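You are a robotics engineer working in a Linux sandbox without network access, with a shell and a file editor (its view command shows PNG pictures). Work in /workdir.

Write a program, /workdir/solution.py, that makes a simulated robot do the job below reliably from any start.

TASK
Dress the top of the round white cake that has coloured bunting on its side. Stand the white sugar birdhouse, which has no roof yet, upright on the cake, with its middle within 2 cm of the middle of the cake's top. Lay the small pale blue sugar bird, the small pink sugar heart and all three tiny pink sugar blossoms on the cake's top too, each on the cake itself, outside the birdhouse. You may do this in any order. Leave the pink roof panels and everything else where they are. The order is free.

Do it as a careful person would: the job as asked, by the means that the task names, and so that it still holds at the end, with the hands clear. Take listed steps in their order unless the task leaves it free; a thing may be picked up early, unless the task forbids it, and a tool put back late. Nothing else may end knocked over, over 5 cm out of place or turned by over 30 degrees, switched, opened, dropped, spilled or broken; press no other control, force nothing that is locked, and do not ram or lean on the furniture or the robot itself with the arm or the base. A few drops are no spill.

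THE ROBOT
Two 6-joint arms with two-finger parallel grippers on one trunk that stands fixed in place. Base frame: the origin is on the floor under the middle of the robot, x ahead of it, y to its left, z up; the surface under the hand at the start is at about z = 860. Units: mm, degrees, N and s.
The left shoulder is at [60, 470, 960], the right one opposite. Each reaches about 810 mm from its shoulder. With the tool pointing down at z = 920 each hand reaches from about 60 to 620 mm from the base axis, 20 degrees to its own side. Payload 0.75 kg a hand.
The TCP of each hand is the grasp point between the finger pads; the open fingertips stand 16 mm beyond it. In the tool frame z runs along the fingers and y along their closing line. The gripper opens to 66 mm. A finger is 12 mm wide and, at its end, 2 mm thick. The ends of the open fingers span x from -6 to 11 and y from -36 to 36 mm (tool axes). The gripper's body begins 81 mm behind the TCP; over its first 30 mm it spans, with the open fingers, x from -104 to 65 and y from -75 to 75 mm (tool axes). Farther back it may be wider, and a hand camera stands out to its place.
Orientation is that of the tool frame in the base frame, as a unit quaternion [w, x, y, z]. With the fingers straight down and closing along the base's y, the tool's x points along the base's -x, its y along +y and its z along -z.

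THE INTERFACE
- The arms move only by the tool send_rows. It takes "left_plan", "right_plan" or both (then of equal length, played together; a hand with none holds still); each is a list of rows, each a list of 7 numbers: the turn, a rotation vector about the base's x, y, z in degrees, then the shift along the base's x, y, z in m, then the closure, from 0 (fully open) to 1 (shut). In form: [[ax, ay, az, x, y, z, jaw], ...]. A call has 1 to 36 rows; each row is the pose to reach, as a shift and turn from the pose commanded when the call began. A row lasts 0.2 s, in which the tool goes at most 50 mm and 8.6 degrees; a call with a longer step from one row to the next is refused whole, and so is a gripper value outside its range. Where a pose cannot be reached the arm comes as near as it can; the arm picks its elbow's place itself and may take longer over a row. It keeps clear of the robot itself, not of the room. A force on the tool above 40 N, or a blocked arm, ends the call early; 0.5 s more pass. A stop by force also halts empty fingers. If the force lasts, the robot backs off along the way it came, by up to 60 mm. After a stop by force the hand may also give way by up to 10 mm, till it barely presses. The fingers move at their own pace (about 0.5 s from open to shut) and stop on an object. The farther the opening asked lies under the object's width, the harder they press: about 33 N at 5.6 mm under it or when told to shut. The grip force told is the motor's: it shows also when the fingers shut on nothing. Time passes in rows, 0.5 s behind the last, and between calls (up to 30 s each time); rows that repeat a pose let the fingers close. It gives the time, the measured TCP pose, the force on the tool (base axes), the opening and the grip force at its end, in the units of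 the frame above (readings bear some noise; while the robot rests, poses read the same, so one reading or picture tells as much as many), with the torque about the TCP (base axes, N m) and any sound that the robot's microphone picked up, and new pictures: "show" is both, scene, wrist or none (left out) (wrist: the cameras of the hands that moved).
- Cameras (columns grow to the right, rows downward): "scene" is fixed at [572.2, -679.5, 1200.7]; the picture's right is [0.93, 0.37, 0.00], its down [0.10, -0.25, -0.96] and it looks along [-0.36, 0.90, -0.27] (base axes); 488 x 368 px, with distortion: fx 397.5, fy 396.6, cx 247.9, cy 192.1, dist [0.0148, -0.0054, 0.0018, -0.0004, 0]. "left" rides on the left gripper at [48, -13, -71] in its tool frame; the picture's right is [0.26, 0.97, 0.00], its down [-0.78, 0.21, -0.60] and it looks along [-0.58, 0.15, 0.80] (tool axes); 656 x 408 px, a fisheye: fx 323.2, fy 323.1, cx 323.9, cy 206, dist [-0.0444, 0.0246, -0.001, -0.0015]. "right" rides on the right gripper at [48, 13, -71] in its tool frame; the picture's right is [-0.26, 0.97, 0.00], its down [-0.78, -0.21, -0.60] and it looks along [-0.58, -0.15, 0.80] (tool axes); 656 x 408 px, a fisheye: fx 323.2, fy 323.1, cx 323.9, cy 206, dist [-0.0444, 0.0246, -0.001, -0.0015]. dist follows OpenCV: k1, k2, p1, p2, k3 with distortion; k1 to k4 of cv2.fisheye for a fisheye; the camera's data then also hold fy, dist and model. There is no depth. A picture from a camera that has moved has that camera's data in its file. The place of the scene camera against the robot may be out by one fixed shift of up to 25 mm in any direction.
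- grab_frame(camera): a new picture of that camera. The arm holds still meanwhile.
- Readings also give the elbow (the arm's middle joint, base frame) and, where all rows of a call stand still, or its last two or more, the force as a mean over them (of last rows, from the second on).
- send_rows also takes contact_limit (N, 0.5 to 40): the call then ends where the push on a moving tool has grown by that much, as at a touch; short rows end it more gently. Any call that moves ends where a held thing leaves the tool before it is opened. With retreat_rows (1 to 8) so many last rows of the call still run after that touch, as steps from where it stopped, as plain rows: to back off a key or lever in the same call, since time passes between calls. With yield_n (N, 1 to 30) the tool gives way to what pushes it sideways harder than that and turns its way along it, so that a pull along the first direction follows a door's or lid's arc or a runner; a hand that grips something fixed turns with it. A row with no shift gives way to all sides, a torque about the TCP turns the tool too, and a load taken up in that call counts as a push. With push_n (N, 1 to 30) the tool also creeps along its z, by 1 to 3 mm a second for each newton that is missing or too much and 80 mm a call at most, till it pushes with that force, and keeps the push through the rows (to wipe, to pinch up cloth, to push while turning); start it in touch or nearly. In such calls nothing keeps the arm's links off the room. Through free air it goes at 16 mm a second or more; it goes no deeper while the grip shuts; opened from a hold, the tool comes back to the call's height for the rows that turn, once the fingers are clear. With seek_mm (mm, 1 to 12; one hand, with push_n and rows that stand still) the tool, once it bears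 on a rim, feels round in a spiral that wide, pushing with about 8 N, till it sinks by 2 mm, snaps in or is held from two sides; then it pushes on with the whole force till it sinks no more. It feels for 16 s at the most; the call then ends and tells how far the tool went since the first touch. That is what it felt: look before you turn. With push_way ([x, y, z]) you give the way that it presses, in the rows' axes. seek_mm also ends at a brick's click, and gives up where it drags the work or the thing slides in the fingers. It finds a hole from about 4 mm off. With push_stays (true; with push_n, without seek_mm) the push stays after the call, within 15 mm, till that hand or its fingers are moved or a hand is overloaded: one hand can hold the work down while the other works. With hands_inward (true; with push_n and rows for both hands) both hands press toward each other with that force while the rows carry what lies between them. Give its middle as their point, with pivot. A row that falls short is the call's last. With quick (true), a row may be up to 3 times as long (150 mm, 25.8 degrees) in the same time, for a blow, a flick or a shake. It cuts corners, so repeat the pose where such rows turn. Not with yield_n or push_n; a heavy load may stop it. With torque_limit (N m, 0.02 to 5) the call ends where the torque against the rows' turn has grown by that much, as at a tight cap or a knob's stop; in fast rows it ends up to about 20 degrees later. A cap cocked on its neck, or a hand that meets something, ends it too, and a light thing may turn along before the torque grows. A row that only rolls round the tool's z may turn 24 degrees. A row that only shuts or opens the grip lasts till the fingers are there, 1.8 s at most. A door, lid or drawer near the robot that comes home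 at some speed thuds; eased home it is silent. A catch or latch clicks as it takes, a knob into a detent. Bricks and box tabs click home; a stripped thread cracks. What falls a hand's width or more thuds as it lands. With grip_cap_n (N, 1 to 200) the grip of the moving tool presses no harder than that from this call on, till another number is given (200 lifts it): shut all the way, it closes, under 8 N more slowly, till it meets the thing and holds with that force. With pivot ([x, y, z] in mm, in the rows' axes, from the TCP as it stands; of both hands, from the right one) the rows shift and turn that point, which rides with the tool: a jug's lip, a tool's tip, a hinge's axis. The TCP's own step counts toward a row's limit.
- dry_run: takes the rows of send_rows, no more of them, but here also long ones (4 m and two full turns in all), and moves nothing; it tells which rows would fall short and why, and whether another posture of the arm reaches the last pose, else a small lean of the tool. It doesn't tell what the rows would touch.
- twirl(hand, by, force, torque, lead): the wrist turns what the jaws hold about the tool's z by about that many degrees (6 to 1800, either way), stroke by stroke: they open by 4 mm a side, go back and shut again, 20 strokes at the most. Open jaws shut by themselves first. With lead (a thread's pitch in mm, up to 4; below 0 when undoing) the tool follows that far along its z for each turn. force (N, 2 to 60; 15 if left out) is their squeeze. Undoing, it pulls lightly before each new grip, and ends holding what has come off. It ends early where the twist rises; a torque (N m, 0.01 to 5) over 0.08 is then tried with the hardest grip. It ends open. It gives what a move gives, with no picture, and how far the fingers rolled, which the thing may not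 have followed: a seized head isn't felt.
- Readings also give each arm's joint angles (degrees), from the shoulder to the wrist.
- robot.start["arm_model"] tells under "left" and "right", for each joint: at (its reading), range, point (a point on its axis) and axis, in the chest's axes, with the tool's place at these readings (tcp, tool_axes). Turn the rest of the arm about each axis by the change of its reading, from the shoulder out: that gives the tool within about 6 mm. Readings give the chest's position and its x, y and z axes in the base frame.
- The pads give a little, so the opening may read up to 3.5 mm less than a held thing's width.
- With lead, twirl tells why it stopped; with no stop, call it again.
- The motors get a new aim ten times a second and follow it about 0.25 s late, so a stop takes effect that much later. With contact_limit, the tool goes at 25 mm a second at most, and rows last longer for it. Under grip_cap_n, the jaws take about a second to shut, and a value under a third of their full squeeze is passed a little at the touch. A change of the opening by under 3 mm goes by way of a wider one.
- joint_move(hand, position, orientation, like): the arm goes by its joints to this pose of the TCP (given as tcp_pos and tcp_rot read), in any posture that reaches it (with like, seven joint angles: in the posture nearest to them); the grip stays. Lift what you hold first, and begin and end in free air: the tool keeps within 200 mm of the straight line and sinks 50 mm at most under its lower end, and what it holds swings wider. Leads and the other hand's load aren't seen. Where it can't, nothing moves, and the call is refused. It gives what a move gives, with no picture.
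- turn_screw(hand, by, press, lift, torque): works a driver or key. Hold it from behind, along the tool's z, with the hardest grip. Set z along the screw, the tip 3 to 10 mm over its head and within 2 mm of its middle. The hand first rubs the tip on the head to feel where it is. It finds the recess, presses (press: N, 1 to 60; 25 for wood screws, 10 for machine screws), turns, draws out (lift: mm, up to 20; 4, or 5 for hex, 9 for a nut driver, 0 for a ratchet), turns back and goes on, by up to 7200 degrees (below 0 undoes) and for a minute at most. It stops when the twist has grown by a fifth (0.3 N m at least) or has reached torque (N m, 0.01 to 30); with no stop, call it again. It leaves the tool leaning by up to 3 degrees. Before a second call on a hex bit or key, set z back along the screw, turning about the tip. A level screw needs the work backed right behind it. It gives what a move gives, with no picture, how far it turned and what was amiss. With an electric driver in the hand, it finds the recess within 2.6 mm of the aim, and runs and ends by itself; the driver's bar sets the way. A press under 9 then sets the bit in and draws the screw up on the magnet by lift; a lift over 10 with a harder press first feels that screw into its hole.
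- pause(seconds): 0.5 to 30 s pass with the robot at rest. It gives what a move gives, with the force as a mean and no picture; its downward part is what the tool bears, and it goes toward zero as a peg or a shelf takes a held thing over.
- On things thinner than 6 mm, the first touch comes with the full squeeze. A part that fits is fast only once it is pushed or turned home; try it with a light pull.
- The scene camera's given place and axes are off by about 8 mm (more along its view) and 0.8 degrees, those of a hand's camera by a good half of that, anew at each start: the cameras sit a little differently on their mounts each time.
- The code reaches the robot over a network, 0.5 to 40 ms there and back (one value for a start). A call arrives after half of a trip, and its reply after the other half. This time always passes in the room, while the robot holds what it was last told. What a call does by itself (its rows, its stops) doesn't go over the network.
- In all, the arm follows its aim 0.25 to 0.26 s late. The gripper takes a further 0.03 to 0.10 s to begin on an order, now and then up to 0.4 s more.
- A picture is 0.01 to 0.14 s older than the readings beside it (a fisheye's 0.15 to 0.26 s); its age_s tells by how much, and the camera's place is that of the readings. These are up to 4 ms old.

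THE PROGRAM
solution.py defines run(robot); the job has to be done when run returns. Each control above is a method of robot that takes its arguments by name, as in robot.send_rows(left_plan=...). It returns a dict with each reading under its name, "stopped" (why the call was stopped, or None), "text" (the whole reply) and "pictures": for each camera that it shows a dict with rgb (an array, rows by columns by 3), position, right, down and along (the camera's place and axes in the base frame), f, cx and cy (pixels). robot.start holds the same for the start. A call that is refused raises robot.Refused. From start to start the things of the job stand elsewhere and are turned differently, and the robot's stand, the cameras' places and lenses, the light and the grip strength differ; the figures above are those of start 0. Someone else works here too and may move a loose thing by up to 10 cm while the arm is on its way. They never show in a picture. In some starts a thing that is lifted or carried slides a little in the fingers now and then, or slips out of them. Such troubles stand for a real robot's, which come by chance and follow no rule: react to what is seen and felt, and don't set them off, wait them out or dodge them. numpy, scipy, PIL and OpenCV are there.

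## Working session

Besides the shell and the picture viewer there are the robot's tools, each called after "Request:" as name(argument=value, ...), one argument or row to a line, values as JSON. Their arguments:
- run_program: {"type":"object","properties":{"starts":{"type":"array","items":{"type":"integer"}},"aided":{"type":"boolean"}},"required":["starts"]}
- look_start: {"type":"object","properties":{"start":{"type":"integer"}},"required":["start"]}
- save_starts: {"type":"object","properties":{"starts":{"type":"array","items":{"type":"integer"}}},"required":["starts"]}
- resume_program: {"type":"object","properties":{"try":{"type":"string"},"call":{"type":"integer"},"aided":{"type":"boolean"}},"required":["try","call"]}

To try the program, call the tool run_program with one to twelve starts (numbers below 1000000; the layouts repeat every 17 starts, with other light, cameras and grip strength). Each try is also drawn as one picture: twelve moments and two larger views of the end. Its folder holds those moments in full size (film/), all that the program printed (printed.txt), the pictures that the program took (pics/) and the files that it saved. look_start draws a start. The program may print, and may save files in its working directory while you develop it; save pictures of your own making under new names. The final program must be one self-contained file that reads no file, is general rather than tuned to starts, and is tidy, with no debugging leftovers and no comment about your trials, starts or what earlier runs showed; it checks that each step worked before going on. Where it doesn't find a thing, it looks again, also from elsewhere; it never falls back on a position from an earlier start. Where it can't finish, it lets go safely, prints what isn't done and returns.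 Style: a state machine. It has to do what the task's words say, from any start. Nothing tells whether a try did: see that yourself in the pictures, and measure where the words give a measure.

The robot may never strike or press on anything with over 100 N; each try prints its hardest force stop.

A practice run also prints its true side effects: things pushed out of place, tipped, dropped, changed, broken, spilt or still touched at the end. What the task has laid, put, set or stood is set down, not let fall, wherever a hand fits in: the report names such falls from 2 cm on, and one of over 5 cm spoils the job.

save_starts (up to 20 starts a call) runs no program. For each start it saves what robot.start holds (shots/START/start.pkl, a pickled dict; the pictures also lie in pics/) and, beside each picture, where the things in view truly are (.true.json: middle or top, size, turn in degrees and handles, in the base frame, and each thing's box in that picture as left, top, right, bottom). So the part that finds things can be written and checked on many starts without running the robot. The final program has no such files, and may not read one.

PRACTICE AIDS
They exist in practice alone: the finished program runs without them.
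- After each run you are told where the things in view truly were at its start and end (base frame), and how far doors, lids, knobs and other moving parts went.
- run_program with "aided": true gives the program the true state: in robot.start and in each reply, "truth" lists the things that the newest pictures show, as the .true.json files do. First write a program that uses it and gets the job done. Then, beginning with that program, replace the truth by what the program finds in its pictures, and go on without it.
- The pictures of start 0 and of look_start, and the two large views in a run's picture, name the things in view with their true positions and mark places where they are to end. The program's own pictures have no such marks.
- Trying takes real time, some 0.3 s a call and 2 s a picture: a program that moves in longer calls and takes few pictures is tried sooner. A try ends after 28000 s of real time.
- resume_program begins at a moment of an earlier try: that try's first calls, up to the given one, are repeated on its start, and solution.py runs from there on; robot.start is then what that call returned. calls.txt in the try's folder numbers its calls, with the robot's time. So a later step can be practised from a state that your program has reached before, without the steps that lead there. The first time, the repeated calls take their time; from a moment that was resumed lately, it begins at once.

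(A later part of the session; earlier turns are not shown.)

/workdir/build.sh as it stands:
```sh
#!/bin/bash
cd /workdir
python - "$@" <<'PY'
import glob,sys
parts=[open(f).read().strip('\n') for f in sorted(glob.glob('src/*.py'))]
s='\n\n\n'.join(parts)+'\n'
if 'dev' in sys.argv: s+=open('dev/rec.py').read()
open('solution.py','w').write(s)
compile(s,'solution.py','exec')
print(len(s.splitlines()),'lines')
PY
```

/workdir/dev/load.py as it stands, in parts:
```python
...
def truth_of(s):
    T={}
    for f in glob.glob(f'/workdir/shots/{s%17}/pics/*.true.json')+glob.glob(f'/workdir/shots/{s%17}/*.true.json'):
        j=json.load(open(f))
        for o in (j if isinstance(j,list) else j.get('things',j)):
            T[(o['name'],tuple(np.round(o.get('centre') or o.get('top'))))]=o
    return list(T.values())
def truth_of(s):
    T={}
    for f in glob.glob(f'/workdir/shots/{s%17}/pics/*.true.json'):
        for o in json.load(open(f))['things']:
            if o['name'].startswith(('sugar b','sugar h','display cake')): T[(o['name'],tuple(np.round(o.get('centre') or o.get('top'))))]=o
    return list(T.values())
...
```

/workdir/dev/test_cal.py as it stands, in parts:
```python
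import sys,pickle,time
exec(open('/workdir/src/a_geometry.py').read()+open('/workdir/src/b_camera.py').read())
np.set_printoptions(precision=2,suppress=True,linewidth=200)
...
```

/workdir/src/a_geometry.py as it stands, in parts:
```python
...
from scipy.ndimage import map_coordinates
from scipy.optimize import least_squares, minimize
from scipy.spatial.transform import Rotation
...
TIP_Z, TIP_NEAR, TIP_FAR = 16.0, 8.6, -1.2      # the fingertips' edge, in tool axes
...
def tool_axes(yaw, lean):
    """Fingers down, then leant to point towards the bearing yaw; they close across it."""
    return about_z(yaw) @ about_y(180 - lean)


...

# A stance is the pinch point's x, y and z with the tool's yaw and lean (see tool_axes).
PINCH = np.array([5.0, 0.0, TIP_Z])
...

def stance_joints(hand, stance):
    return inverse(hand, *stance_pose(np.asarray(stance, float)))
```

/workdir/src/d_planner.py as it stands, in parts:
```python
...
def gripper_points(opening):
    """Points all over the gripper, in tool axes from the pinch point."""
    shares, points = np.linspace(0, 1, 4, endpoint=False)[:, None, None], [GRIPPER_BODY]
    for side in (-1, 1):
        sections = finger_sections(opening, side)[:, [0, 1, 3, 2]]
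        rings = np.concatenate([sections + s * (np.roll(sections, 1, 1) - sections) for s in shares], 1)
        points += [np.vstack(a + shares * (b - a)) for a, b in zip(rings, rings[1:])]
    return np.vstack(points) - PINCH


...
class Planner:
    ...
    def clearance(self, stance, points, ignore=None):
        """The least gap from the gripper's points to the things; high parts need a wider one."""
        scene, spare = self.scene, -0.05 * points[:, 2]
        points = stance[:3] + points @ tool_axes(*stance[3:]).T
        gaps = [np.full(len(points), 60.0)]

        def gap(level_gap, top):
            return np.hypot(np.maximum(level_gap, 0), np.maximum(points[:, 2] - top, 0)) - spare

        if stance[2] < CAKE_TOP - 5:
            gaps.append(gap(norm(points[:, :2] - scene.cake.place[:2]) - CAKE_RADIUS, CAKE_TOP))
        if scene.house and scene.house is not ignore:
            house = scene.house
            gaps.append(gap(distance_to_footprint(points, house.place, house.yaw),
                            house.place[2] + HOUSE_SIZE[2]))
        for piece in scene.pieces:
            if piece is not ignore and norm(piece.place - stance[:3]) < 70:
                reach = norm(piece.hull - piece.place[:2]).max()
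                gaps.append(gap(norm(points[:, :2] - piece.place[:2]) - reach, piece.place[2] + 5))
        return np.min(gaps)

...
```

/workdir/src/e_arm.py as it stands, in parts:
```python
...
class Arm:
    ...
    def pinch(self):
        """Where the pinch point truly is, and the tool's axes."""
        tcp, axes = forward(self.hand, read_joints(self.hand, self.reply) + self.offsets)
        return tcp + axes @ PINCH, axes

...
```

```bash
cd /workdir && cat src/f_job.py dev/rec.py dev/load.py
```

```text
# ------------------------------------------------------------------ the job

# Stances of the left hand; the right hand's are their mirror images.
PARK = (200, 430, 1100, 0, 0)
SURVEY = ((280, 290, 1080, 10, 0), (400, 320, 1030, -70, 10), (440, 170, 1030, -120, 0),
          (330, 90, 1050, 40, 0), (260, 130, 1050, -30, 12))
LOOKOUTS = ((300, 200, 1020, -90, 0), (400, 120, 1020, 0, 0), (470, 260, 1020, -40, 0),
            (370, 230, 1020, 60, 0), (240, 80, 1020, -60, 0), (470, 110, 1010, -90, 8),
            (330, 370, 1020, -20, 0), (250, 250, 1020, -130, 0))
PIECE_GRIP, HOUSE_GRIP = 8.0, 12.0      # N
MOST_TROUBLES, MOST_STEPS = 14, 400


def mirrored(hand, stance):
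    return np.array(stance, float) * [1, SIDE[hand], 1, SIDE[hand], 1]


def name_of(thing):
    return thing.kind if isinstance(thing, Piece) else "birdhouse"


class Job:
    """The state machine. Each state is a method that returns the next state, or None at the end."""

    def __init__(self, robot):
        self.robot = robot
        self.arms = {hand: Arm(robot, hand) for hand in SIDE}
        self.arm = None                                 # the one at work; the other is parked
        self.calibration = self.scene = self.planner = None
        self.thing = self.grasp = None                  # what is being fetched, and how
        self.lookouts = []                              # not yet tried in the present search
        self.inspections = []                           # likewise, for the look at the finished cake
        self.last_known = np.array([400.0, 0.0])
        self.troubles = 0

    def run(self):
        state = self.survey
        for _ in range(MOST_STEPS):
            print(state.__name__, self.thing and name_of(self.thing), self.arm and self.arm.stance.round())
            try:
                state = state()
            except (Interrupted, self.robot.Refused) as trouble:
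                print(f"{state.__name__}: {trouble}")
                self.troubles += 1
                state = self.recover if self.troubles < MOST_TROUBLES + 3 else None
            if state is None:
                break
        undone = self.undone()
        print("Not done: " + ", ".join(undone) if undone else "The cake is dressed.")

    # -------------------------------------------------------------- helpers

    def use(self, hand):
        if self.arm is not None and self.arm.hand != hand:
            self.travel(mirrored(self.arm.hand, PARK))
        self.arm = self.arms[hand]

    def travel(self, goal, look=False):
        """Go to a stance over everything that stands in the way, and take a picture there."""
        arm, load = self.arm, self.scene.load
        hang = 0 if load is None else self.grasp.height * 1.15
        route = self.planner.route(arm.hand, arm.stance, goal, max(arm.opening, arm.aimed_opening), hang)
        arm.go(*route[:2], speed=24 if load is None else 18, show=look and len(route) == 2)
        if len(route) > 2:
            arm.go(goal, speed=10, show=look)
        if load is not None:
            self.follow_load()
        if look:
            self.scene.notice(self.calibration.view(arm.hand, arm.reply))

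    def follow_load(self):
        if abs(self.arm.opening - self.held_width) > 0.35 * self.held_width:
            raise Interrupted(f"the {name_of(self.thing)} has left the fingers")
        if self.thing is self.scene.house:
            self.thing.place = self.arm.pinch()[0] - self.grasp.height * UP
            self.thing.yaw = self.arm.stance[3]

    def backed_off(self, stance, rise):
        """A stance drawn back along the fingers, from where the camera sees its pinch point."""
        back = rise * np.tan(np.radians(stance[4])) * heading(stance[3])
        return raised(self.arm.hand, stance - np.r_[back, 0, 0, 0], stance[2] + rise)

    def seen_again(self):
        """The thing being fetched as the newest picture shows it, or None."""
        scene = self.scene
        things = scene.pieces if isinstance(self.thing, Piece) else [scene.house]
        return next((thing for thing in things
                     if thing and thing.view is scene.view and name_of(thing) == name_of(self.thing)
                     and norm(thing.place - self.thing.place) < 14), None)

    def house_stands(self):
        house = self.scene.house
        return (house is not None and house is not self.scene.load and house.place[2] == CAKE_TOP
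                and norm(house.place[:2] - self.scene.cake.place[:2]) < 13)

    def undone(self):
        if self.scene is None:
            return ["everything"]
        laid = [piece.kind for piece in self.scene.pieces if self.planner.well_laid(piece)]
        return ([name for name, kind in KINDS.items() for _ in range(kind.count - laid.count(name))]
                + ["birdhouse"] * (not self.house_stands()))

    def new_search(self, around):
        self.lookouts = sorted(((hand, mirrored(hand, stance)) for hand in SIDE
                                for stance in SURVEY[1:] + LOOKOUTS),
                               key=lambda look: norm(look[1][:2] + 20 * heading(look[1][3]) - around[:2]))

    # -------------------------------------------------------------- states

    def survey(self):
        """Look over the table with both hands, calibrate, and find the cake and the things."""
        views = []
        for hand, arm in self.arms.items():
            arm.jump(mirrored(hand, PARK))
        for stances in (SURVEY, LOOKOUTS[:4]):
            for hand, arm in self.arms.items():
                for stance in stances:
                    arm.go(mirrored(hand, stance), show=True)
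                    views.append(View(hand, arm.reply))
                arm.go(mirrored(hand, PARK))
            self.calibration = Calibration(views)
            cake = next((fit for fit in find_solids(CAKE_SHAPE, views, [], (0,))
                         if fit.support > 0.4 and has_bunting(fit, views)), None)
            print("agreement", [self.calibration.agreement(hand) for hand in SIDE], self.calibration.offsets)
            if cake and min(map(self.calibration.agreement, SIDE)) > 100:
                break
        else:
            print("The cake wasn't found, or the pictures of the table don't agree.")
            return None
        self.scene = Scene(cake, views)
        self.planner = Planner(self.scene)
        for hand, arm in self.arms.items():
            arm.offsets = self.calibration.offsets[hand]
            arm.jump(mirrored(hand, PARK))
        self.new_search(self.scene.house.place if self.scene.house else cake.place)
        return self.choose

    def choose(self):
        """Pick the next thing to fetch: the decorations, largest first, and then the birdhouse."""
        scene, undone = self.scene, self.undone()
        print("   pieces", [(p.kind, p.place.round().tolist()) for p in scene.pieces], "house", scene.house and scene.house.place, "cake", scene.cake.place)
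        if not undone:
            return self.inspect
        if self.troubles >= MOST_TROUBLES:
            return self.finish
        pieces = [piece for piece in scene.pieces
                  if piece.kind in undone and not self.planner.well_laid(piece)]
        pieces.sort(key=lambda piece: (list(KINDS).index(piece.kind), -piece.place[1]))
        missing = any(undone.count(name) > [piece.kind for piece in pieces].count(name) for name in KINDS)
        if scene.house is None:
            return self.search
        house = [scene.house] if "birdhouse" in undone and not (missing and self.lookouts) else []
        for self.thing in pieces + house:
            self.grasp = self.planner.plan(self.thing)
            if self.grasp:
                return self.approach
        return self.search

    def search(self):
        """Look from one more place for what is missing."""
        if not self.lookouts:
            return self.finish
        hand, stance = self.lookouts.pop(0)
        self.use(hand)
        self.arm.aimed_opening = FULL_OPENING
        self.travel(self.clear_of_house(stance), look=True)
        return self.choose

    def clear_of_house(self, stance):
        house = self.scene.house
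        top = house.place[2] + HOUSE_SIZE[2] + HEADROOM if house else 0
        return raised(self.arm.hand, stance, max(stance[2], top))

    def approach(self):
        """See from a safe height that the thing is still where it was."""
        self.use(self.grasp.hand)
        stance = self.grasp.stance
        rise = max(CAKE_TOP + HEADROOM - stance[2], 75)
        self.travel(self.clear_of_house(self.backed_off(stance, rise)), look=True)
        thing = self.seen_again()
        self.grasp = thing and self.scene.house and self.planner.plan(thing, [self.arm.hand])
        if not self.grasp:
            raise Interrupted(f"the {name_of(self.thing)} can't be taken where it was")
        self.thing = thing
        return self.align

    def align(self):
        """Hover just over the thing and measure it once more."""
        arm, grasp = self.arm, self.grasp
        arm.grip(grasp.opening)
        self.travel(raised(arm.hand, grasp.stance, grasp.stance[2] + 22 + 0.3 * grasp.height), look=True)
        thing = self.seen_again()
        if thing is None:
            raise Interrupted(f"the {name_of(self.thing)} isn't under the hand")
        print("   moved", thing.place - self.thing.place, grasp.stance, round(grasp.cost, 1))
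        grasp.stance[:3] += thing.place - self.thing.place
        self.thing = thing
        return self.take

    def take(self):
        """Sink around the thing, down to the surface for a decoration, and close on it."""
        arm, grasp, thing = self.arm, self.grasp, self.thing
        if isinstance(thing, Piece):
            arm.lower(grasp.stance, (14, 9, 6, 3.5))
            arm.touch(grasp.stance[2] - 8, 1.5)
            arm.grip(0, PIECE_GRIP)
        else:
            arm.lower(grasp.stance, (32, 16, 4, 0))
            arm.grip(0, HOUSE_GRIP)
        self.held_width = arm.opening
        print("   width", arm.opening, grasp.width, arm.reply[arm.hand + "_grasp_force"], arm.pinch()[0] - grasp.stance[:3])
        if not 0.5 * grasp.width < arm.opening < grasp.width + 4:
            raise Interrupted(f"the fingers missed the {name_of(thing)}")
        self.scene.lift(thing)
        self.last_known = thing.place
        arm.go(raised(arm.hand, arm.stance, arm.stance[2] + 20), speed=6)
        return self.carry

    def carry(self):
        """Bring the thing over its place on the cake, and look at the cake from there."""
        goal = self.planner.placing(self.thing, self.grasp)
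        if goal is None:
            return self.put_back
        self.travel(goal + [0, 0, HEADROOM + 0.15 * self.grasp.height, 0, 0], look=True)
        return self.lay

    def lay(self):
        goal = self.planner.placing(self.thing, self.grasp)
        if goal is None:
            return self.put_back
        print("   lay", goal, self.arm.opening)
        self.set_down(goal)
        self.inspections = [(hand, yaw) for yaw in (0, -50, 50) for hand in sorted(SIDE, key=self.arm.hand.__ne__)]
        self.laid_view = self.scene.view
        return self.verify

    def put_back(self):
        self.troubles += 1
        self.set_down(self.grasp.stance)
        return self.verify

    def set_down(self, goal):
        """Lower the load until it bears, open the fingers a little and draw them clear."""
        arm, grasp = self.arm, self.grasp
        self.travel(raised(arm.hand, goal, goal[2] + HEADROOM + 0.15 * grasp.height))
        arm.lower(goal, (9, 6) if isinstance(self.thing, Piece) else (19, 16))
        arm.touch(goal[2] - 10, 1.5 if isinstance(self.thing, Piece) else 2)
        self.follow_load()
        arm.grip(max(grasp.opening - 4 - grasp.width, 8) + arm.opening)
        self.thing.place = np.r_[arm.pinch()[0][:2], goal[2] - grasp.height]
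        self.scene.load = None
        self.last_known = self.thing.place
        arm.go(raised(arm.hand, arm.stance, arm.stance[2] + 20 + 0.35 * grasp.height), speed=8)

    def verify(self):
        """Look at what was set down."""
        self.new_search(self.thing.place)
        self.travel(self.clear_of_house(self.backed_off(self.arm.stance, 40)), look=True)
        self.arm.aimed_opening = FULL_OPENING
        if isinstance(self.thing, Piece) and self.seen_again() is None:
            print(f"The {self.thing.kind} isn't seen where it was set down.")
            self.troubles += 1
        return self.choose

    def inspect(self):
        """See each thing on the finished cake once more."""
        if not self.inspections:
            return self.finish
        hand, swing = self.inspections.pop(0)
        self.use(hand)
        middle = self.scene.cake.place
        yaw = bearing(middle - shoulder(hand)) + swing
        point = np.r_[middle[:2] - 50 * heading(yaw), 1075]
        self.arm.aimed_opening = FULL_OPENING
        self.travel(self.clear_of_house(stance_at(hand, point, yaw, 15)), look=True)
        if len(self.inspections) < 4: self.inspections = []
        return self.choose

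    def recover(self):
        """After trouble: keep a thing that is still held, else open; rise and look."""
        if self.scene is None:
            return self.survey
        arm, scene = self.arm, self.scene
        holding = scene.load is not None and abs(arm.opening - self.held_width) < 0.35 * self.held_width
        if not holding:
            if scene.load is not None:
                scene.lose()
            if arm.aimed_opening == 0:
                arm.grip(self.grasp.opening)
        spot = arm.stance
        clear = CAKE_TOP + HEADROOM + (1.15 * self.grasp.height if holding else 0)
        arm.go(raised(arm.hand, spot, max(spot[2] + 15, clear)), speed=12)
        arm.jump(arm.stance)
        if holding:
            return self.carry if self.troubles < MOST_TROUBLES else self.put_back
        self.new_search(spot)
        arm.aimed_opening = FULL_OPENING
        self.travel(self.clear_of_house(self.backed_off(arm.stance, 50)), look=True)
        return self.choose

    def finish(self):
        if self.arm is not None:
            self.travel(mirrored(self.arm.hand, PARK))
        return None


def run(robot):
    Job(robot).run()


import pickle as _pk, sys as _sys
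class _Rec:
    def __init__(s, r): s._r = r; s.start = r.start; s.Refused = r.Refused; s.log = [('start', {}, r.start)]; s.pics = 0
    def __getattr__(s, n):
        def f(**k):
            o = getattr(s._r, n)(**k); s.log.append((n, k, o))
            if o.get('pictures'): print(f'   [pic {s.pics} call {len(s.log)-1} t {o["clock"]}]'); s.pics += 1
            return o
        return f
_run = run
def run(robot):
    np.set_printoptions(precision=2, suppress=True, linewidth=200)
    r = _Rec(robot); out = _sys.stdout; _sys.stdout = open('log.txt', 'w')
    try: _run(r)
    finally:
        _sys.stdout.close(); _sys.stdout = out
        _pk.dump(r.log, open('log.pkl', 'wb'))
        print(open('log.txt').read().splitlines()[-1])
import sys,pickle,time,glob,json,os
for f in sorted(glob.glob('/workdir/src/[a-e]_*.py')): exec(compile(open(f).read(),f,'exec'))
np.set_printoptions(precision=2,suppress=True,linewidth=200)
def views_of(run):
    L=pickle.load(open(f'/workdir/runs/{run}/log.pkl','rb'))
    V=[]
    for n,k,o in L[1:]:
        for h in SIDE:
            if h in (o.get('pictures') or {}): V.append(View(h,o))
    return L,V
def truth_of(s):
    T={}
    for f in glob.glob(f'/workdir/shots/{s%17}/pics/*.true.json')+glob.glob(f'/workdir/shots/{s%17}/*.true.json'):
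        j=json.load(open(f))
        for o in (j if isinstance(j,list) else j.get('things',j)):
            T[(o['name'],tuple(np.round(o.get('centre') or o.get('top'))))]=o
    return list(T.values())
def truth_of(s):
    T={}
    for f in glob.glob(f'/workdir/shots/{s%17}/pics/*.true.json'):
        for o in json.load(open(f))['things']:
            if o['name'].startswith(('sugar b','sugar h','display cake')): T[(o['name'],tuple(np.round(o.get('centre') or o.get('top'))))]=o
    return list(T.values())
def calibrated(s):
    L,V=views_of(f'006_start{s}')
    off,mounts,P=pickle.load(open(f'/tmp/cal{s}.pkl','rb'))
    for v,p in zip(V,P): v.place,v.axes,v.slack=p; v.mask_fingers(mounts[v.hand])
    return V
def sheet(ims,cols,name,scale=1):
    ims=list(ims)
    while len(ims)%cols: ims.append(np.zeros_like(ims[0]))
    im=np.vstack([np.hstack(ims[i:i+cols]) for i in range(0,len(ims),cols)])
    if scale!=1: im=cv2.resize(im,None,fx=scale,fy=scale,interpolation=cv2.INTER_AREA if scale<1 else cv2.INTER_NEAREST)
    cv2.imwrite(name,np.ascontiguousarray(im[...,::-1]))
STARTS=(0,2,3,5,6,7,9,13,14,15)
def replay(run):
    L,V=views_of(run);f=f'/tmp/cal_{run}.pkl'
    if os.path.exists(f):
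        C=Calibration.__new__(Calibration);C.offsets,C.mounts,sl=pickle.load(open(f,'rb'))
        for v,s in zip(V,sl): v.slack=s
    else:
        C=Calibration(V[:10]);pickle.dump((C.offsets,C.mounts,[v.slack for v in V[:10]]),open(f,'wb'))
    for v in V: v.mask_fingers(C.mounts[v.hand]);C.locate(v)
    return L,V,C
```

```bash
cd /workdir && ls runs runs/008_start15 start0/pics shots | head -80; cat /tmp/v.py; cat runs/008_start15/log.txt | cut -c1-200 | head -150
```

```text
runs:
002_start1
003_start1
004_start1
004_start10
005_start1
006_start0
006_start13
006_start14
006_start15
006_start2
006_start3
006_start5
006_start6
006_start7
006_start9
007_start0
008_start0
008_start15
008_start6

runs/008_start15:
calls.txt
film
film.png
log.pkl
pics
printed.txt
solution.py

shots:
0
1
10
11
12
13
14
15
16
2
3
4
5
6
7
8
9

start0/pics:
000_left.json
000_left.png
000_right.json
000_right.png
000_scene.json
000_scene.png
exec(open('/workdir/dev/load.py').read())
L,V=views_of(sys.argv[1])
idx=eval(sys.argv[2]);print(len(V))
ims=[]
for i in idx:
    im=V[i].rgb.copy();cv2.putText(im,str(i),(5,25),0,0.8,(255,255,0),2);ims.append(im)
sheet(ims,int(sys.argv[3]) if len(sys.argv)>3 else 3,'/tmp/a.png',float(sys.argv[4]) if len(sys.argv)>4 else 0.8)cat: runs/008_start15/log.txt: No such file or directory
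```

View /workdir/start0/pics/000_scene.png

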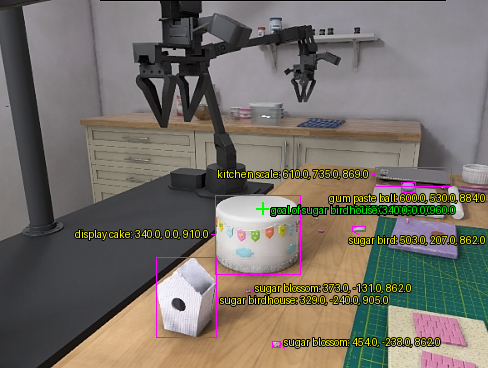

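```bash
cd /workdir && grep -v '^\.' runs/008_start15/printed.txt | grep -v 'lower\|touch' | cut -c1-220 | head -150
```

```text
survey None None
agreement [np.int64(434), np.int64(401)] {'left': array([-0.3 ,  0.13, -0.39,  0.7 , -0.78,  3.02]), 'right': array([ 0.5 , -0.02,  0.06, -1.39, -0.9 ,  5.08])}
choose None None
   pieces [('blossom', [480.0, 128.0, 860.0]), ('heart', [405.0, 149.0, 860.0]), ('bird', [373.0, 109.0, 860.0]), ('blossom', [341.0, -293.0, 860.0]), ('blossom', [403.0, -254.0, 860.0])] house [ 454.2  -306.56  860.  ] 
approach bird None
align bird [ 406.  139.  977. -140.   21.]
   moved [ 0.04 -0.42  0.  ] [ 374.52  110.74  860.   -150.     26.  ] 8.4
take bird [ 375.  111.  882. -150.   26.]
   width 17.9 26.16787789748412 7.0 [-0.24 -1.17  2.73]
carry bird [ 375.  110.  883. -150.   26.]
carry: the bird has left the fingers
recover bird [296.  19. 977. -80.  26.]
choose bird [ 292.   43. 1042.  -80.   26.]
   pieces [('blossom', [480.0, 128.0, 860.0]), ('heart', [405.0, 149.0, 860.0]), ('blossom', [341.0, -293.0, 860.0]), ('blossom', [403.0, -254.0, 860.0])] house [ 454.05 -306.41  860.  ] cake [343.53   0.04 860.  ]
approach heart [ 292.   43. 1042.  -80.   26.]
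align heart [405. 149. 977.  40.   0.]
align: the heart isn't under the hand
recover heart [404. 149. 882. -80.   8.]
choose heart [ 403.  156. 1027.  -80.    8.]
   pieces [('blossom', [341.0, -293.0, 860.0]), ('blossom', [403.0, -254.0, 860.0]), ('bird', [365.0, 106.0, 860.0]), ('heart', [453.0, 73.0, 860.0]), ('blossom', [480.0, 128.0, 860.0])] house [ 454.05 -306.41  860.  ] c
approach bird [ 403.  156. 1027.  -80.    8.]
align bird [ 409.  143.  977. -140.   26.]
   moved [0.91 0.24 0.  ] [ 366.33  105.92  860.   -150.     31.  ] 4.1
take bird [ 366.  106.  882. -150.   31.]
   width 16.2 20.54949459025103 7.0 [0.25 1.26 3.08]
take: stopped in row 4 (left hand): the held thing left the tool; the commanded pose is now the measured one
recover bird [ 368.  109.  868. -150.   31.]
choose bird [ 394.  124. 1027. -150.   31.]
   pieces [('blossom', [341.0, -293.0, 860.0]), ('blossom', [403.0, -254.0, 860.0]), ('blossom', [480.0, 128.0, 860.0]), ('heart', [455.0, 73.0, 860.0])] house [ 454.19 -307.92  860.  ] cake [343.37  -0.83 860.  ]
approach heart [ 394.  124. 1027. -150.   31.]
align heart [ 444.  105.  977. -150.    8.]
   moved [-0.24 -0.58  0.  ] [ 454.48   73.81  860.   -160.      8.  ] 2.2
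take heart [ 454.   74.  882. -160.    8.]
   width 13.2 13.516039809727971 7.5 [-0.49  0.05  1.41]
carry heart [ 454.   73.  883. -160.    8.]
lay heart [293.  10. 977. -80.   8.]
   lay [292.97  11.54 960.   -80.     8.  ] 13.1
verify heart [293.  12. 981. -80.   8.]
choose heart [ 292.   17. 1021.  -80.    8.]
   pieces [('blossom', [341.0, -293.0, 860.0]), ('blossom', [403.0, -254.0, 860.0]), ('blossom', [480.0, 128.0, 860.0]), ('bird', [359.0, 103.0, 860.0]), ('heart', [295.0, 13.0, 960.0])] house [ 453.45 -305.49  860.  ] c
approach bird [ 292.   17. 1021.  -80.    8.]
align bird [ 395.  147.  977. -130.   26.]
   moved [ 0.01 -0.47  0.  ] [ 358.29  103.21  860.   -140.     31.  ] 5.6
take bird [ 358.  103.  882. -140.   31.]
   width 16.3 22.52819440187678 7.6 [-0.11 -1.24  3.08]
carry bird [ 358.  103.  883. -140.   31.]
carry: stopped in row 11 (left hand): the held thing left the tool; the commanded pose is now the measured one
recover bird [ 359.   96.  973. -136.   31.]
choose bird [ 380.  117. 1038. -136.   31.]
   pieces [('blossom', [341.0, -293.0, 860.0]), ('blossom', [403.0, -254.0, 860.0]), ('blossom', [480.0, 128.0, 860.0])] house [ 453.45 -305.49  860.  ] cake [343.62  -0.74 860.  ]
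approach blossom [ 380.  117. 1038. -136.   31.]
align blossom [473. 134. 977. -40.   0.]
   moved [ 0.07 -0.39  0.  ] [479.69 128.24 860.   -40.     0.  ] 0.1
take blossom [480. 128. 882. -40.   0.]
   width 9.3 10.398053142039792 14.7 [1.4  1.58 0.73]
carry blossom [480. 128. 879. -40.   0.]
lay blossom [318.  43. 977. -40.   0.]
   lay [316.33  44.07 960.   -40.     0.  ] 9.3
verify blossom [316.  44. 986. -40.   0.]
choose blossom [ 316.   44. 1026.  -40.    0.]
   pieces [('blossom', [341.0, -293.0, 860.0]), ('blossom', [403.0, -254.0, 860.0]), ('heart', [294.0, 13.0, 960.0]), ('blossom', [316.0, 44.0, 960.0])] house [ 453.45 -305.49  860.  ] cake [341.72   0.81 860.  ]
approach blossom [ 316.   44. 1026.  -40.    0.]
align blossom [ 375. -238.  977.  -30.   15.]
   moved [-0.26 -0.26  0.  ] [ 400.66 -251.59  860.    -20.     15.  ] 0.8
take blossom [ 401. -252.  882.  -20.   15.]
   width 9.7 10.345598631382686 7.6 [0.27 0.88 1.53]
carry blossom [ 400. -252.  882.  -20.   15.]
lay blossom [383. -29. 977.  40.  15.]
   lay [382.98 -29.17 960.    40.    15.  ] 9.7
verify blossom [383. -29. 984.  40.  15.]
choose blossom [ 375.  -36. 1024.   40.   15.]
   pieces [('heart', [294.0, 13.0, 960.0]), ('blossom', [341.0, -291.0, 860.0]), ('blossom', [316.0, 41.0, 960.0]), ('blossom', [383.0, -25.0, 960.0])] house [ 453.33 -306.37  860.  ] cake [344.35  -0.17 860.  ]
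approach blossom [ 375.  -36. 1024.   40.   15.]
align blossom [ 341. -291.  977.   10.    0.]
   moved [-0.29  0.09  0.  ] [ 340.06 -293.68  860.     20.      0.  ] 0.0
take blossom [ 340. -294.  882.   20.    0.]
   width 9.7 10.406046714484557 7.2 [0.01 0.56 0.18]
carry blossom [ 340. -294.  880.   20.    0.]
lay blossom [319. -44. 977.  20.   0.]
   lay [315.5  -45.84 960.    20.     0.  ] 9.7
verify blossom [316. -46. 981.  20.   0.]
choose blossom [ 316.  -46. 1021.   20.    0.]
   pieces [('heart', [294.0, 11.0, 960.0]), ('blossom', [315.0, -46.0, 960.0]), ('blossom', [316.0, 41.0, 960.0]), ('blossom', [382.0, -25.0, 960.0])] house [ 452.88 -306.38  860.  ] cake [341.61  -1.72 860.  ]
search blossom [ 316.  -46. 1021.   20.    0.]
choose blossom [ 330.  -90. 1050.  -40.    0.]
   pieces [('heart', [294.0, 11.0, 960.0]), ('blossom', [315.0, -46.0, 960.0]), ('blossom', [316.0, 41.0, 960.0]), ('blossom', [383.0, -24.0, 960.0])] house [ 451.59 -304.82  860.  ] cake [343.43  -1.14 860.  ]
search blossom [ 330.  -90. 1050.  -40.    0.]
choose blossom [ 240.  -80. 1020.   60.    0.]
   pieces [('blossom', [383.0, -24.0, 960.0]), ('heart', [294.0, 9.0, 960.0]), ('blossom', [315.0, -48.0, 960.0]), ('blossom', [315.0, 39.0, 960.0])] house [ 454.91 -309.13  860.  ] cake [343.19  -1.72 860.  ]
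search blossom [ 240.  -80. 1020.   60.    0.]
choose blossom [ 260. -130. 1050.   30.   12.]
   pieces [('blossom', [383.0, -24.0, 960.0]), ('heart', [294.0, 9.0, 960.0]), ('blossom', [315.0, 39.0, 960.0]), ('blossom', [314.0, -48.0, 960.0])] house [ 453.25 -307.03  860.  ] cake [342.89  -2.63 860.  ]
search blossom [ 260. -130. 1050.   30.   12.]
choose blossom [ 240.   80. 1020.  -60.    0.]
   pieces [('blossom', [383.0, -24.0, 960.0]), ('blossom', [314.0, -48.0, 960.0]), ('bird', [341.0, 159.0, 860.0]), ('heart', [294.0, 13.0, 960.0]), ('blossom', [315.0, 44.0, 960.0])] house [ 453.25 -307.03  860.  ] cake
approach bird [ 240.   80. 1020.  -60.    0.]
approach: the bird can't be taken where it was
recover bird [ 347.  174.  977. -110.    8.]
choose bird [ 349.  181. 1042. -110.    8.]
   pieces [('blossom', [383.0, -24.0, 960.0]), ('blossom', [314.0, -48.0, 960.0]), ('heart', [294.0, 13.0, 960.0]), ('blossom', [315.0, 44.0, 960.0])] house [ 453.25 -307.03  860.  ] cake [343.47  -1.24 860.  ]
search bird [ 349.  181. 1042. -110.    8.]
choose bird [ 300.  200. 1020.  -90.    0.]
   pieces [('blossom', [383.0, -24.0, 960.0]), ('blossom', [314.0, -48.0, 960.0]), ('heart', [294.0, 13.0, 960.0]), ('blossom', [315.0, 44.0, 960.0])] house [ 453.25 -307.03  860.  ] cake [343.45  -0.39 860.  ]
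search bird [ 300.  200. 1020.  -90.    0.]
choose bird [ 330.   90. 1050.   40.    0.]
   pieces [('blossom', [383.0, -24.0, 960.0]), ('blossom', [314.0, -48.0, 960.0]), ('heart', [294.0, 13.0, 960.0]), ('blossom', [315.0, 44.0, 960.0])] house [ 453.25 -307.03  860.  ] cake [344.42  -0.58 860.  ]
search bird [ 330.   90. 1050.   40.    0.]
choose bird [ 370.  230. 1020.   60.    0.]
   pieces [('blossom', [383.0, -24.0, 960.0]), ('blossom', [314.0, -48.0, 960.0]), ('heart', [294.0, 13.0, 960.0]), ('blossom', [315.0, 44.0, 960.0])] house [ 453.25 -307.03  860.  ] cake [344.42  -0.58 860.  ]
search bird [ 370.  230. 1020.   60.    0.]
choose bird [ 440.  170. 1030. -120.    0.]
   pieces [('blossom', [383.0, -24.0, 960.0]), ('blossom', [314.0, -48.0, 960.0]), ('blossom', [315.0, 44.0, 960.0])] house [ 453.25 -307.03  860.  ] cake [343.83  -0.34 860.  ]
search bird [ 440.  170. 1030. -120.    0.]
choose bird [ 260.  130. 1050.  -30.   12.]
   pieces [('blossom', [383.0, -24.0, 960.0]), ('blossom', [314.0, -48.0, 960.0]), ('bird', [340.0, 157.0, 860.0]), ('blossom', [315.0, 44.0, 960.0])] house [ 453.25 -307.03  860.  ] cake [343.29  -0.54 860.  ]
approach bird [ 260.  130. 1050.  -30.   12.]
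approach: the bird can't be taken where it was
recover bird [ 346.  172.  977. -110.    8.]
choose bird [ 349.  179. 1042. -110.    8.]
   pieces [('blossom', [383.0, -24.0, 960.0]), ('blossom', [314.0, -48.0, 960.0]), ('blossom', [315.0, 44.0, 960.0]), ('heart', [296.0, 14.0, 960.0])] house [ 453.25 -307.03  860.  ] cake [344.32  -1.05 860.  ]
search bird [ 349.  179. 1042. -110.    8.]
choose bird [ 300.  200. 1020.  -90.    0.]
   pieces [('blossom', [383.0, -24.0, 960.0]), ('blossom', [314.0, -48.0, 960.0]), ('blossom', [315.0, 44.0, 960.0]), ('heart', [296.0, 14.0, 960.0])] house [ 453.25 -307.03  860.  ] cake [343.37  -0.78 860.  ]
search bird [ 300.  200. 1020.  -90.    0.]
choose bird [ 330.   90. 1050.   40.    0.]
   pieces [('blossom', [383.0, -24.0, 960.0]), ('blossom', [314.0, -48.0, 960.0]), ('blossom', [315.0, 44.0, 960.0]), ('heart', [296.0, 14.0, 960.0])] house [ 453.25 -307.03  860.  ] cake [343.56  -0.33 860.  ]
search bird [ 330.   90. 1050.   40.    0.]
choose bird [ 370.  230. 1020.   60.    0.]
   pieces [('blossom', [383.0, -24.0, 960.0]), ('blossom', [314.0, -48.0, 960.0]), ('blossom', [315.0, 44.0, 960.0]), ('heart', [296.0, 14.0, 960.0])] house [ 453.25 -307.03  860.  ] cake [343.56  -0.33 860.  ]
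search bird [ 370.  230. 1020.   60.    0.]
choose bird [ 440.  170. 1030. -120.    0.]
   pieces [('blossom', [383.0, -24.0, 960.0]), ('blossom', [314.0, -48.0, 960.0]), ('blossom', [315.0, 44.0, 960.0]), ('heart', [296.0, 14.0, 960.0])] house [ 453.25 -307.03  860.  ] cake [343.84  -0.78 860.  ]
search bird [ 440.  170. 1030. -120.    0.]
choose bird [ 260.  130. 1050.  -30.   12.]
   pieces [('blossom', [383.0, -24.0, 960.0]), ('blossom', [314.0, -48.0, 960.0]), ('heart', [296.0, 14.0, 960.0]), ('bird', [340.0, 157.0, 860.0]), ('blossom', [315.0, 44.0, 960.0])] house [ 453.25 -307.03  860.  ] cake
approach bird [ 260.  130. 1050.  -30.   12.]
approach: the bird can't be taken where it was
recover bird [ 346.  172.  977. -110.    8.]
choose bird [ 349.  179. 1042. -110.    8.]
   pieces [('blossom', [383.0, -24.0, 960.0]), ('blossom', [314.0, -48.0, 960.0]), ('blossom', [315.0, 44.0, 960.0]), ('heart', [296.0, 14.0, 960.0])] house [ 453.25 -307.03  860.  ] cake [344.28  -1.22 860.  ]
search bird [ 349.  179. 1042. -110.    8.]
choose bird [ 300.  200. 1020.  -90.    0.]
   pieces [('blossom', [383.0, -24.0, 960.0]), ('blossom', [314.0, -48.0, 960.0]), ('blossom', [315.0, 44.0, 960.0]), ('heart', [296.0, 14.0, 960.0])] house [ 453.25 -307.03  860.  ] cake [343.64  -1.12 860.  ]
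search bird [ 300.  200. 1020.  -90.    0.]
choose bird [ 330.   90. 1050.   40.    0.]
   pieces [('blossom', [383.0, -24.0, 960.0]), ('blossom', [314.0, -48.0, 960.0]), ('blossom', [315.0, 44.0, 960.0]), ('heart', [296.0, 14.0, 960.0])] house [ 453.25 -307.03  860.  ] cake [343.71  -0.27 860.  ]
search bird [ 330.   90. 1050.   40.    0.]
choose bird [ 370.  230. 1020.   60.    0.]
   pieces [('blossom', [383.0, -24.0, 960.0]), ('blossom', [314.0, -48.0, 960.0]), ('blossom', [315.0, 44.0, 960.0]), ('heart', [296.0, 14.0, 960.0])] house [ 453.25 -307.03  860.  ] cake [343.71  -0.27 860.  ]
search bird [ 370.  230. 1020.   60.    0.]
```

```bash
cd /workdir && cat > /tmp/lay.py <<'E'
exec(open('/workdir/dev/load.py').read())
for s in range(17):
    T=truth_of(s)
    print(s,[(o['name'].split()[-1],*np.round((o.get('centre') or o.get('top'))[:2]).astype(int).tolist()) for o in T])
print(json.dumps(T[0])); print(json.dumps(T[1])); print(json.dumps(T[-1]))
E
python /tmp/lay.py
```

```text
0 [('bird', 503, 207), ('top', 340, 0), ('blossom', 454, -238), ('blossom', 373, -131), ('blossom', 403, 236), ('heart', 427, 162), ('birdhouse', 329, -240), ('cake', 340, 0)]
1 [('bird', 363, 326), ('top', 340, 50), ('blossom', 235, -180), ('blossom', 296, -180), ('blossom', 409, 167), ('heart', 332, 160), ('birdhouse', 387, -236), ('cake', 340, 50)]
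2 [('bird', 492, 254), ('top', 340, 0), ('blossom', 428, -231), ('blossom', 255, -219), ('blossom', 345, 295), ('heart', 258, 172), ('birdhouse', 477, -70), ('cake', 340, 0)]
3 [('bird', 465, 319), ('top', 340, 50), ('blossom', 386, -229), ('blossom', 462, -161), ('blossom', 457, 284), ('heart', 346, 281), ('birdhouse', 374, -83), ('cake', 340, 50)]
4 [('bird', 422, 124), ('top', 340, 0), ('blossom', 301, -209), ('blossom', 512, 257), ('heart', 263, 134), ('birdhouse', 441, -316), ('cake', 340, 0)]
5 [('bird', 441, 184), ('top', 340, 0), ('blossom', 372, -265), ('blossom', 364, -200), ('heart', 384, 134), ('birdhouse', 401, -160), ('cake', 340, 0)]
6 [('bird', 475, 78), ('top', 340, 0), ('blossom', 381, -176), ('blossom', 370, -233), ('heart', 262, 127), ('birdhouse', 435, -152), ('cake', 340, 0)]
7 [('bird', 423, 130), ('top', 340, 0), ('blossom', 243, -71), ('blossom', 480, 241), ('heart', 259, 153), ('birdhouse', 459, -151), ('cake', 340, 0)]
8 [('bird', 468, 149), ('top', 340, 0), ('blossom', 412, -149), ('blossom', 329, 150), ('heart', 299, 281), ('birdhouse', 441, -259), ('cake', 340, 0)]
9 [('bird', 438, 194), ('top', 390, 0), ('blossom', 402, -278), ('blossom', 505, 139), ('heart', 376, 179), ('birdhouse', 547, -99), ('cake', 390, 0)]
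10 [('bird', 455, 281), ('top', 340, 0), ('blossom', 281, -134), ('blossom', 413, -279), ('blossom', 401, 311), ('heart', 456, 87), ('birdhouse', 355, -233), ('cake', 340, 0)]
11 [('bird', 361, 203), ('top', 340, 0), ('blossom', 441, -133), ('blossom', 509, 223), ('heart', 312, 205), ('birdhouse', 437, -265), ('cake', 340, 0)]
12 [('bird', 509, 169), ('top', 340, 0), ('blossom', 341, -126), ('blossom', 322, -290), ('heart', 477, 234), ('birdhouse', 433, -136), ('cake', 340, 0)]
13 [('bird', 510, 203), ('top', 340, 0), ('blossom', 471, -271), ('blossom', 428, 307), ('heart', 434, 107), ('birdhouse', 481, -163), ('cake', 340, 0)]
14 [('bird', 507, 89), ('top', 340, 0), ('blossom', 290, 287), ('heart', 518, 207), ('birdhouse', 475, -194), ('cake', 340, 0)]
15 [('bird', 371, 112), ('top', 340, 0), ('blossom', 339, -292), ('blossom', 400, -252), ('blossom', 477, 128), ('heart', 403, 150), ('birdhouse', 451, -305), ('cake', 340, 0)]
16 [('bird', 482, 270), ('top', 340, 0), ('blossom', 368, -287), ('blossom', 331, -202), ('blossom', 405, 233), ('heart', 371, 257), ('birdhouse', 422, -307), ('cake', 340, 0)]
{"name": "sugar bird", "centre": [482.0, 270.0, 862.0], "size": [29.0, 26.0, 3.0], "yaw": -18.0, "tilt": 0, "foot_top_z": [860.0, 863.0], "box": [389, 223, 410, 236]}
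{"name": "display cake top", "top": [340.0, 0.0, 960.0], "size": [120.0, 120.0], "yaw": -90.0}
{"name": "display cake", "centre": [340.0, 0.0, 910.0], "size": [152.0, 152.0, 100.0], "yaw": -90.0, "tilt": 0, "foot_top_z": [860.0, 960.0], "box": [109, 22, 286, 199]}
```

```bash
cd /workdir && cp -r src /tmp/src_008 && python - <<'E'
import re
p='src/a_geometry.py';s=open(p).read()
s=s.replace("from scipy.optimize import least_squares, minimize","from scipy.optimize import least_squares")
old=s[s.index("# A stance is the pinch"):s.index("def stance_joints")]
new='''def pinch_point(lean):
    """The middle of what the pads catch of a flat thing, level with their low corner (tool axes)."""
    return np.array([10.5, 0.0, TIP_Z]) + 5.5 * np.exp(-lean / 20) * tool_axes(0, lean)[0]


def stance_pose(stance):
    """The TCP and the tool's axes at a stance: the pinch point's x, y, z, the yaw and the lean."""
    axes = tool_axes(stance[3], stance[4])
    return stance[:3] - axes @ pinch_point(stance[4]), axes


'''
s=s.replace(old,new);open(p,'w').write(s)
p='src/e_arm.py';s=open(p).read()
s=s.replace("return tcp + axes @ PINCH, axes","return tcp + axes @ pinch_point(self.stance[4]), axes");open(p,'w').write(s)
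p='src/d_planner.py';s=open(p).read()
s=s.replace('"""Points all over the gripper, in tool axes from the pinch point."""','"""Points all over the gripper, in tool axes."""').replace("return np.vstack(points) - PINCH","return np.vstack(points)")
s=s.replace('''        scene, spare = self.scene, -0.05 * points[:, 2]
        points = stance[:3] + points @ tool_axes(*stance[3:]).T
''','''        scene, spare = self.scene, 0.05 * (TIP_Z - points[:, 2])
        tcp, axes = stance_pose(stance)
        points = tcp + points @ axes.T
''')
open(p,'w').write(s)
E
grep -n PINCH src/*.py; cat /tmp/t7.py; ./build.sh dev
```

```text
exec(open('/workdir/dev/load.py').read())
for s in map(int,sys.argv[1:]):
    V=calibrated(s)
    S=Scene(find_solids(CAKE_SHAPE,V,[],(0,))[0],V);P=Planner(S)
    print('start',s,'cake',S.cake.place[:2].round(),'house',S.house.place[:2].round())
    todo=sorted(S.pieces,key=lambda p:-np.ptp(p.hull,axis=0).sum())+[S.house]
    for th in todo+todo:
        if th.place[2]>900: continue
        t=time.time();g=P.plan(th)
        if g is None:
            print('   NONE',th.place,[(g.hand,g.stance[3:].round()) for g in P.grasps(th)])
            if th is S.house:
                for l in LEANS: print(l,stance_joints('right',np.r_[S.cake.place[:2],1053,60,l]),stance_joints('right',np.r_[th.place[:2],928,0,l]))
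            continue
        pl=P.placing(th,g)
        print('   %-8s %-5s'%(getattr(th,'kind','house'),g.hand),g.stance.round(),'w %.1f cost %.1f gap %.0f'%(g.width,g.cost,P.clearance(g.stance,gripper_points(g.opening),th)),'->',(pl-np.r_[S.cake.place,0,0]).round(),'gap %.0f q2 %.0f t %.1f'%(P.clearance(pl,gripper_points(g.opening),th),stance_joints(g.hand,pl)[2],time.time()-t), 'room %.0f'%P.room_for_house(pl,pl[3]) if th is S.house else '')
        if th is not S.house:
            th.place=pl[:3];th.hull=pl[:2]+g.outline@about_z(pl[3])[:2,:2].T
        else: th.place=np.r_[pl[:2],CAKE_TOP];th.yaw=pl[3]
1358 lines
```

```bash
cd /workdir && sed -i 's/MOST_TROUBLES, MOST_STEPS = 14, 400/MOST_TROUBLES, MOST_STEPS = 14, 130/' src/f_job.py && ./build.sh dev
```

```text
1358 lines
```

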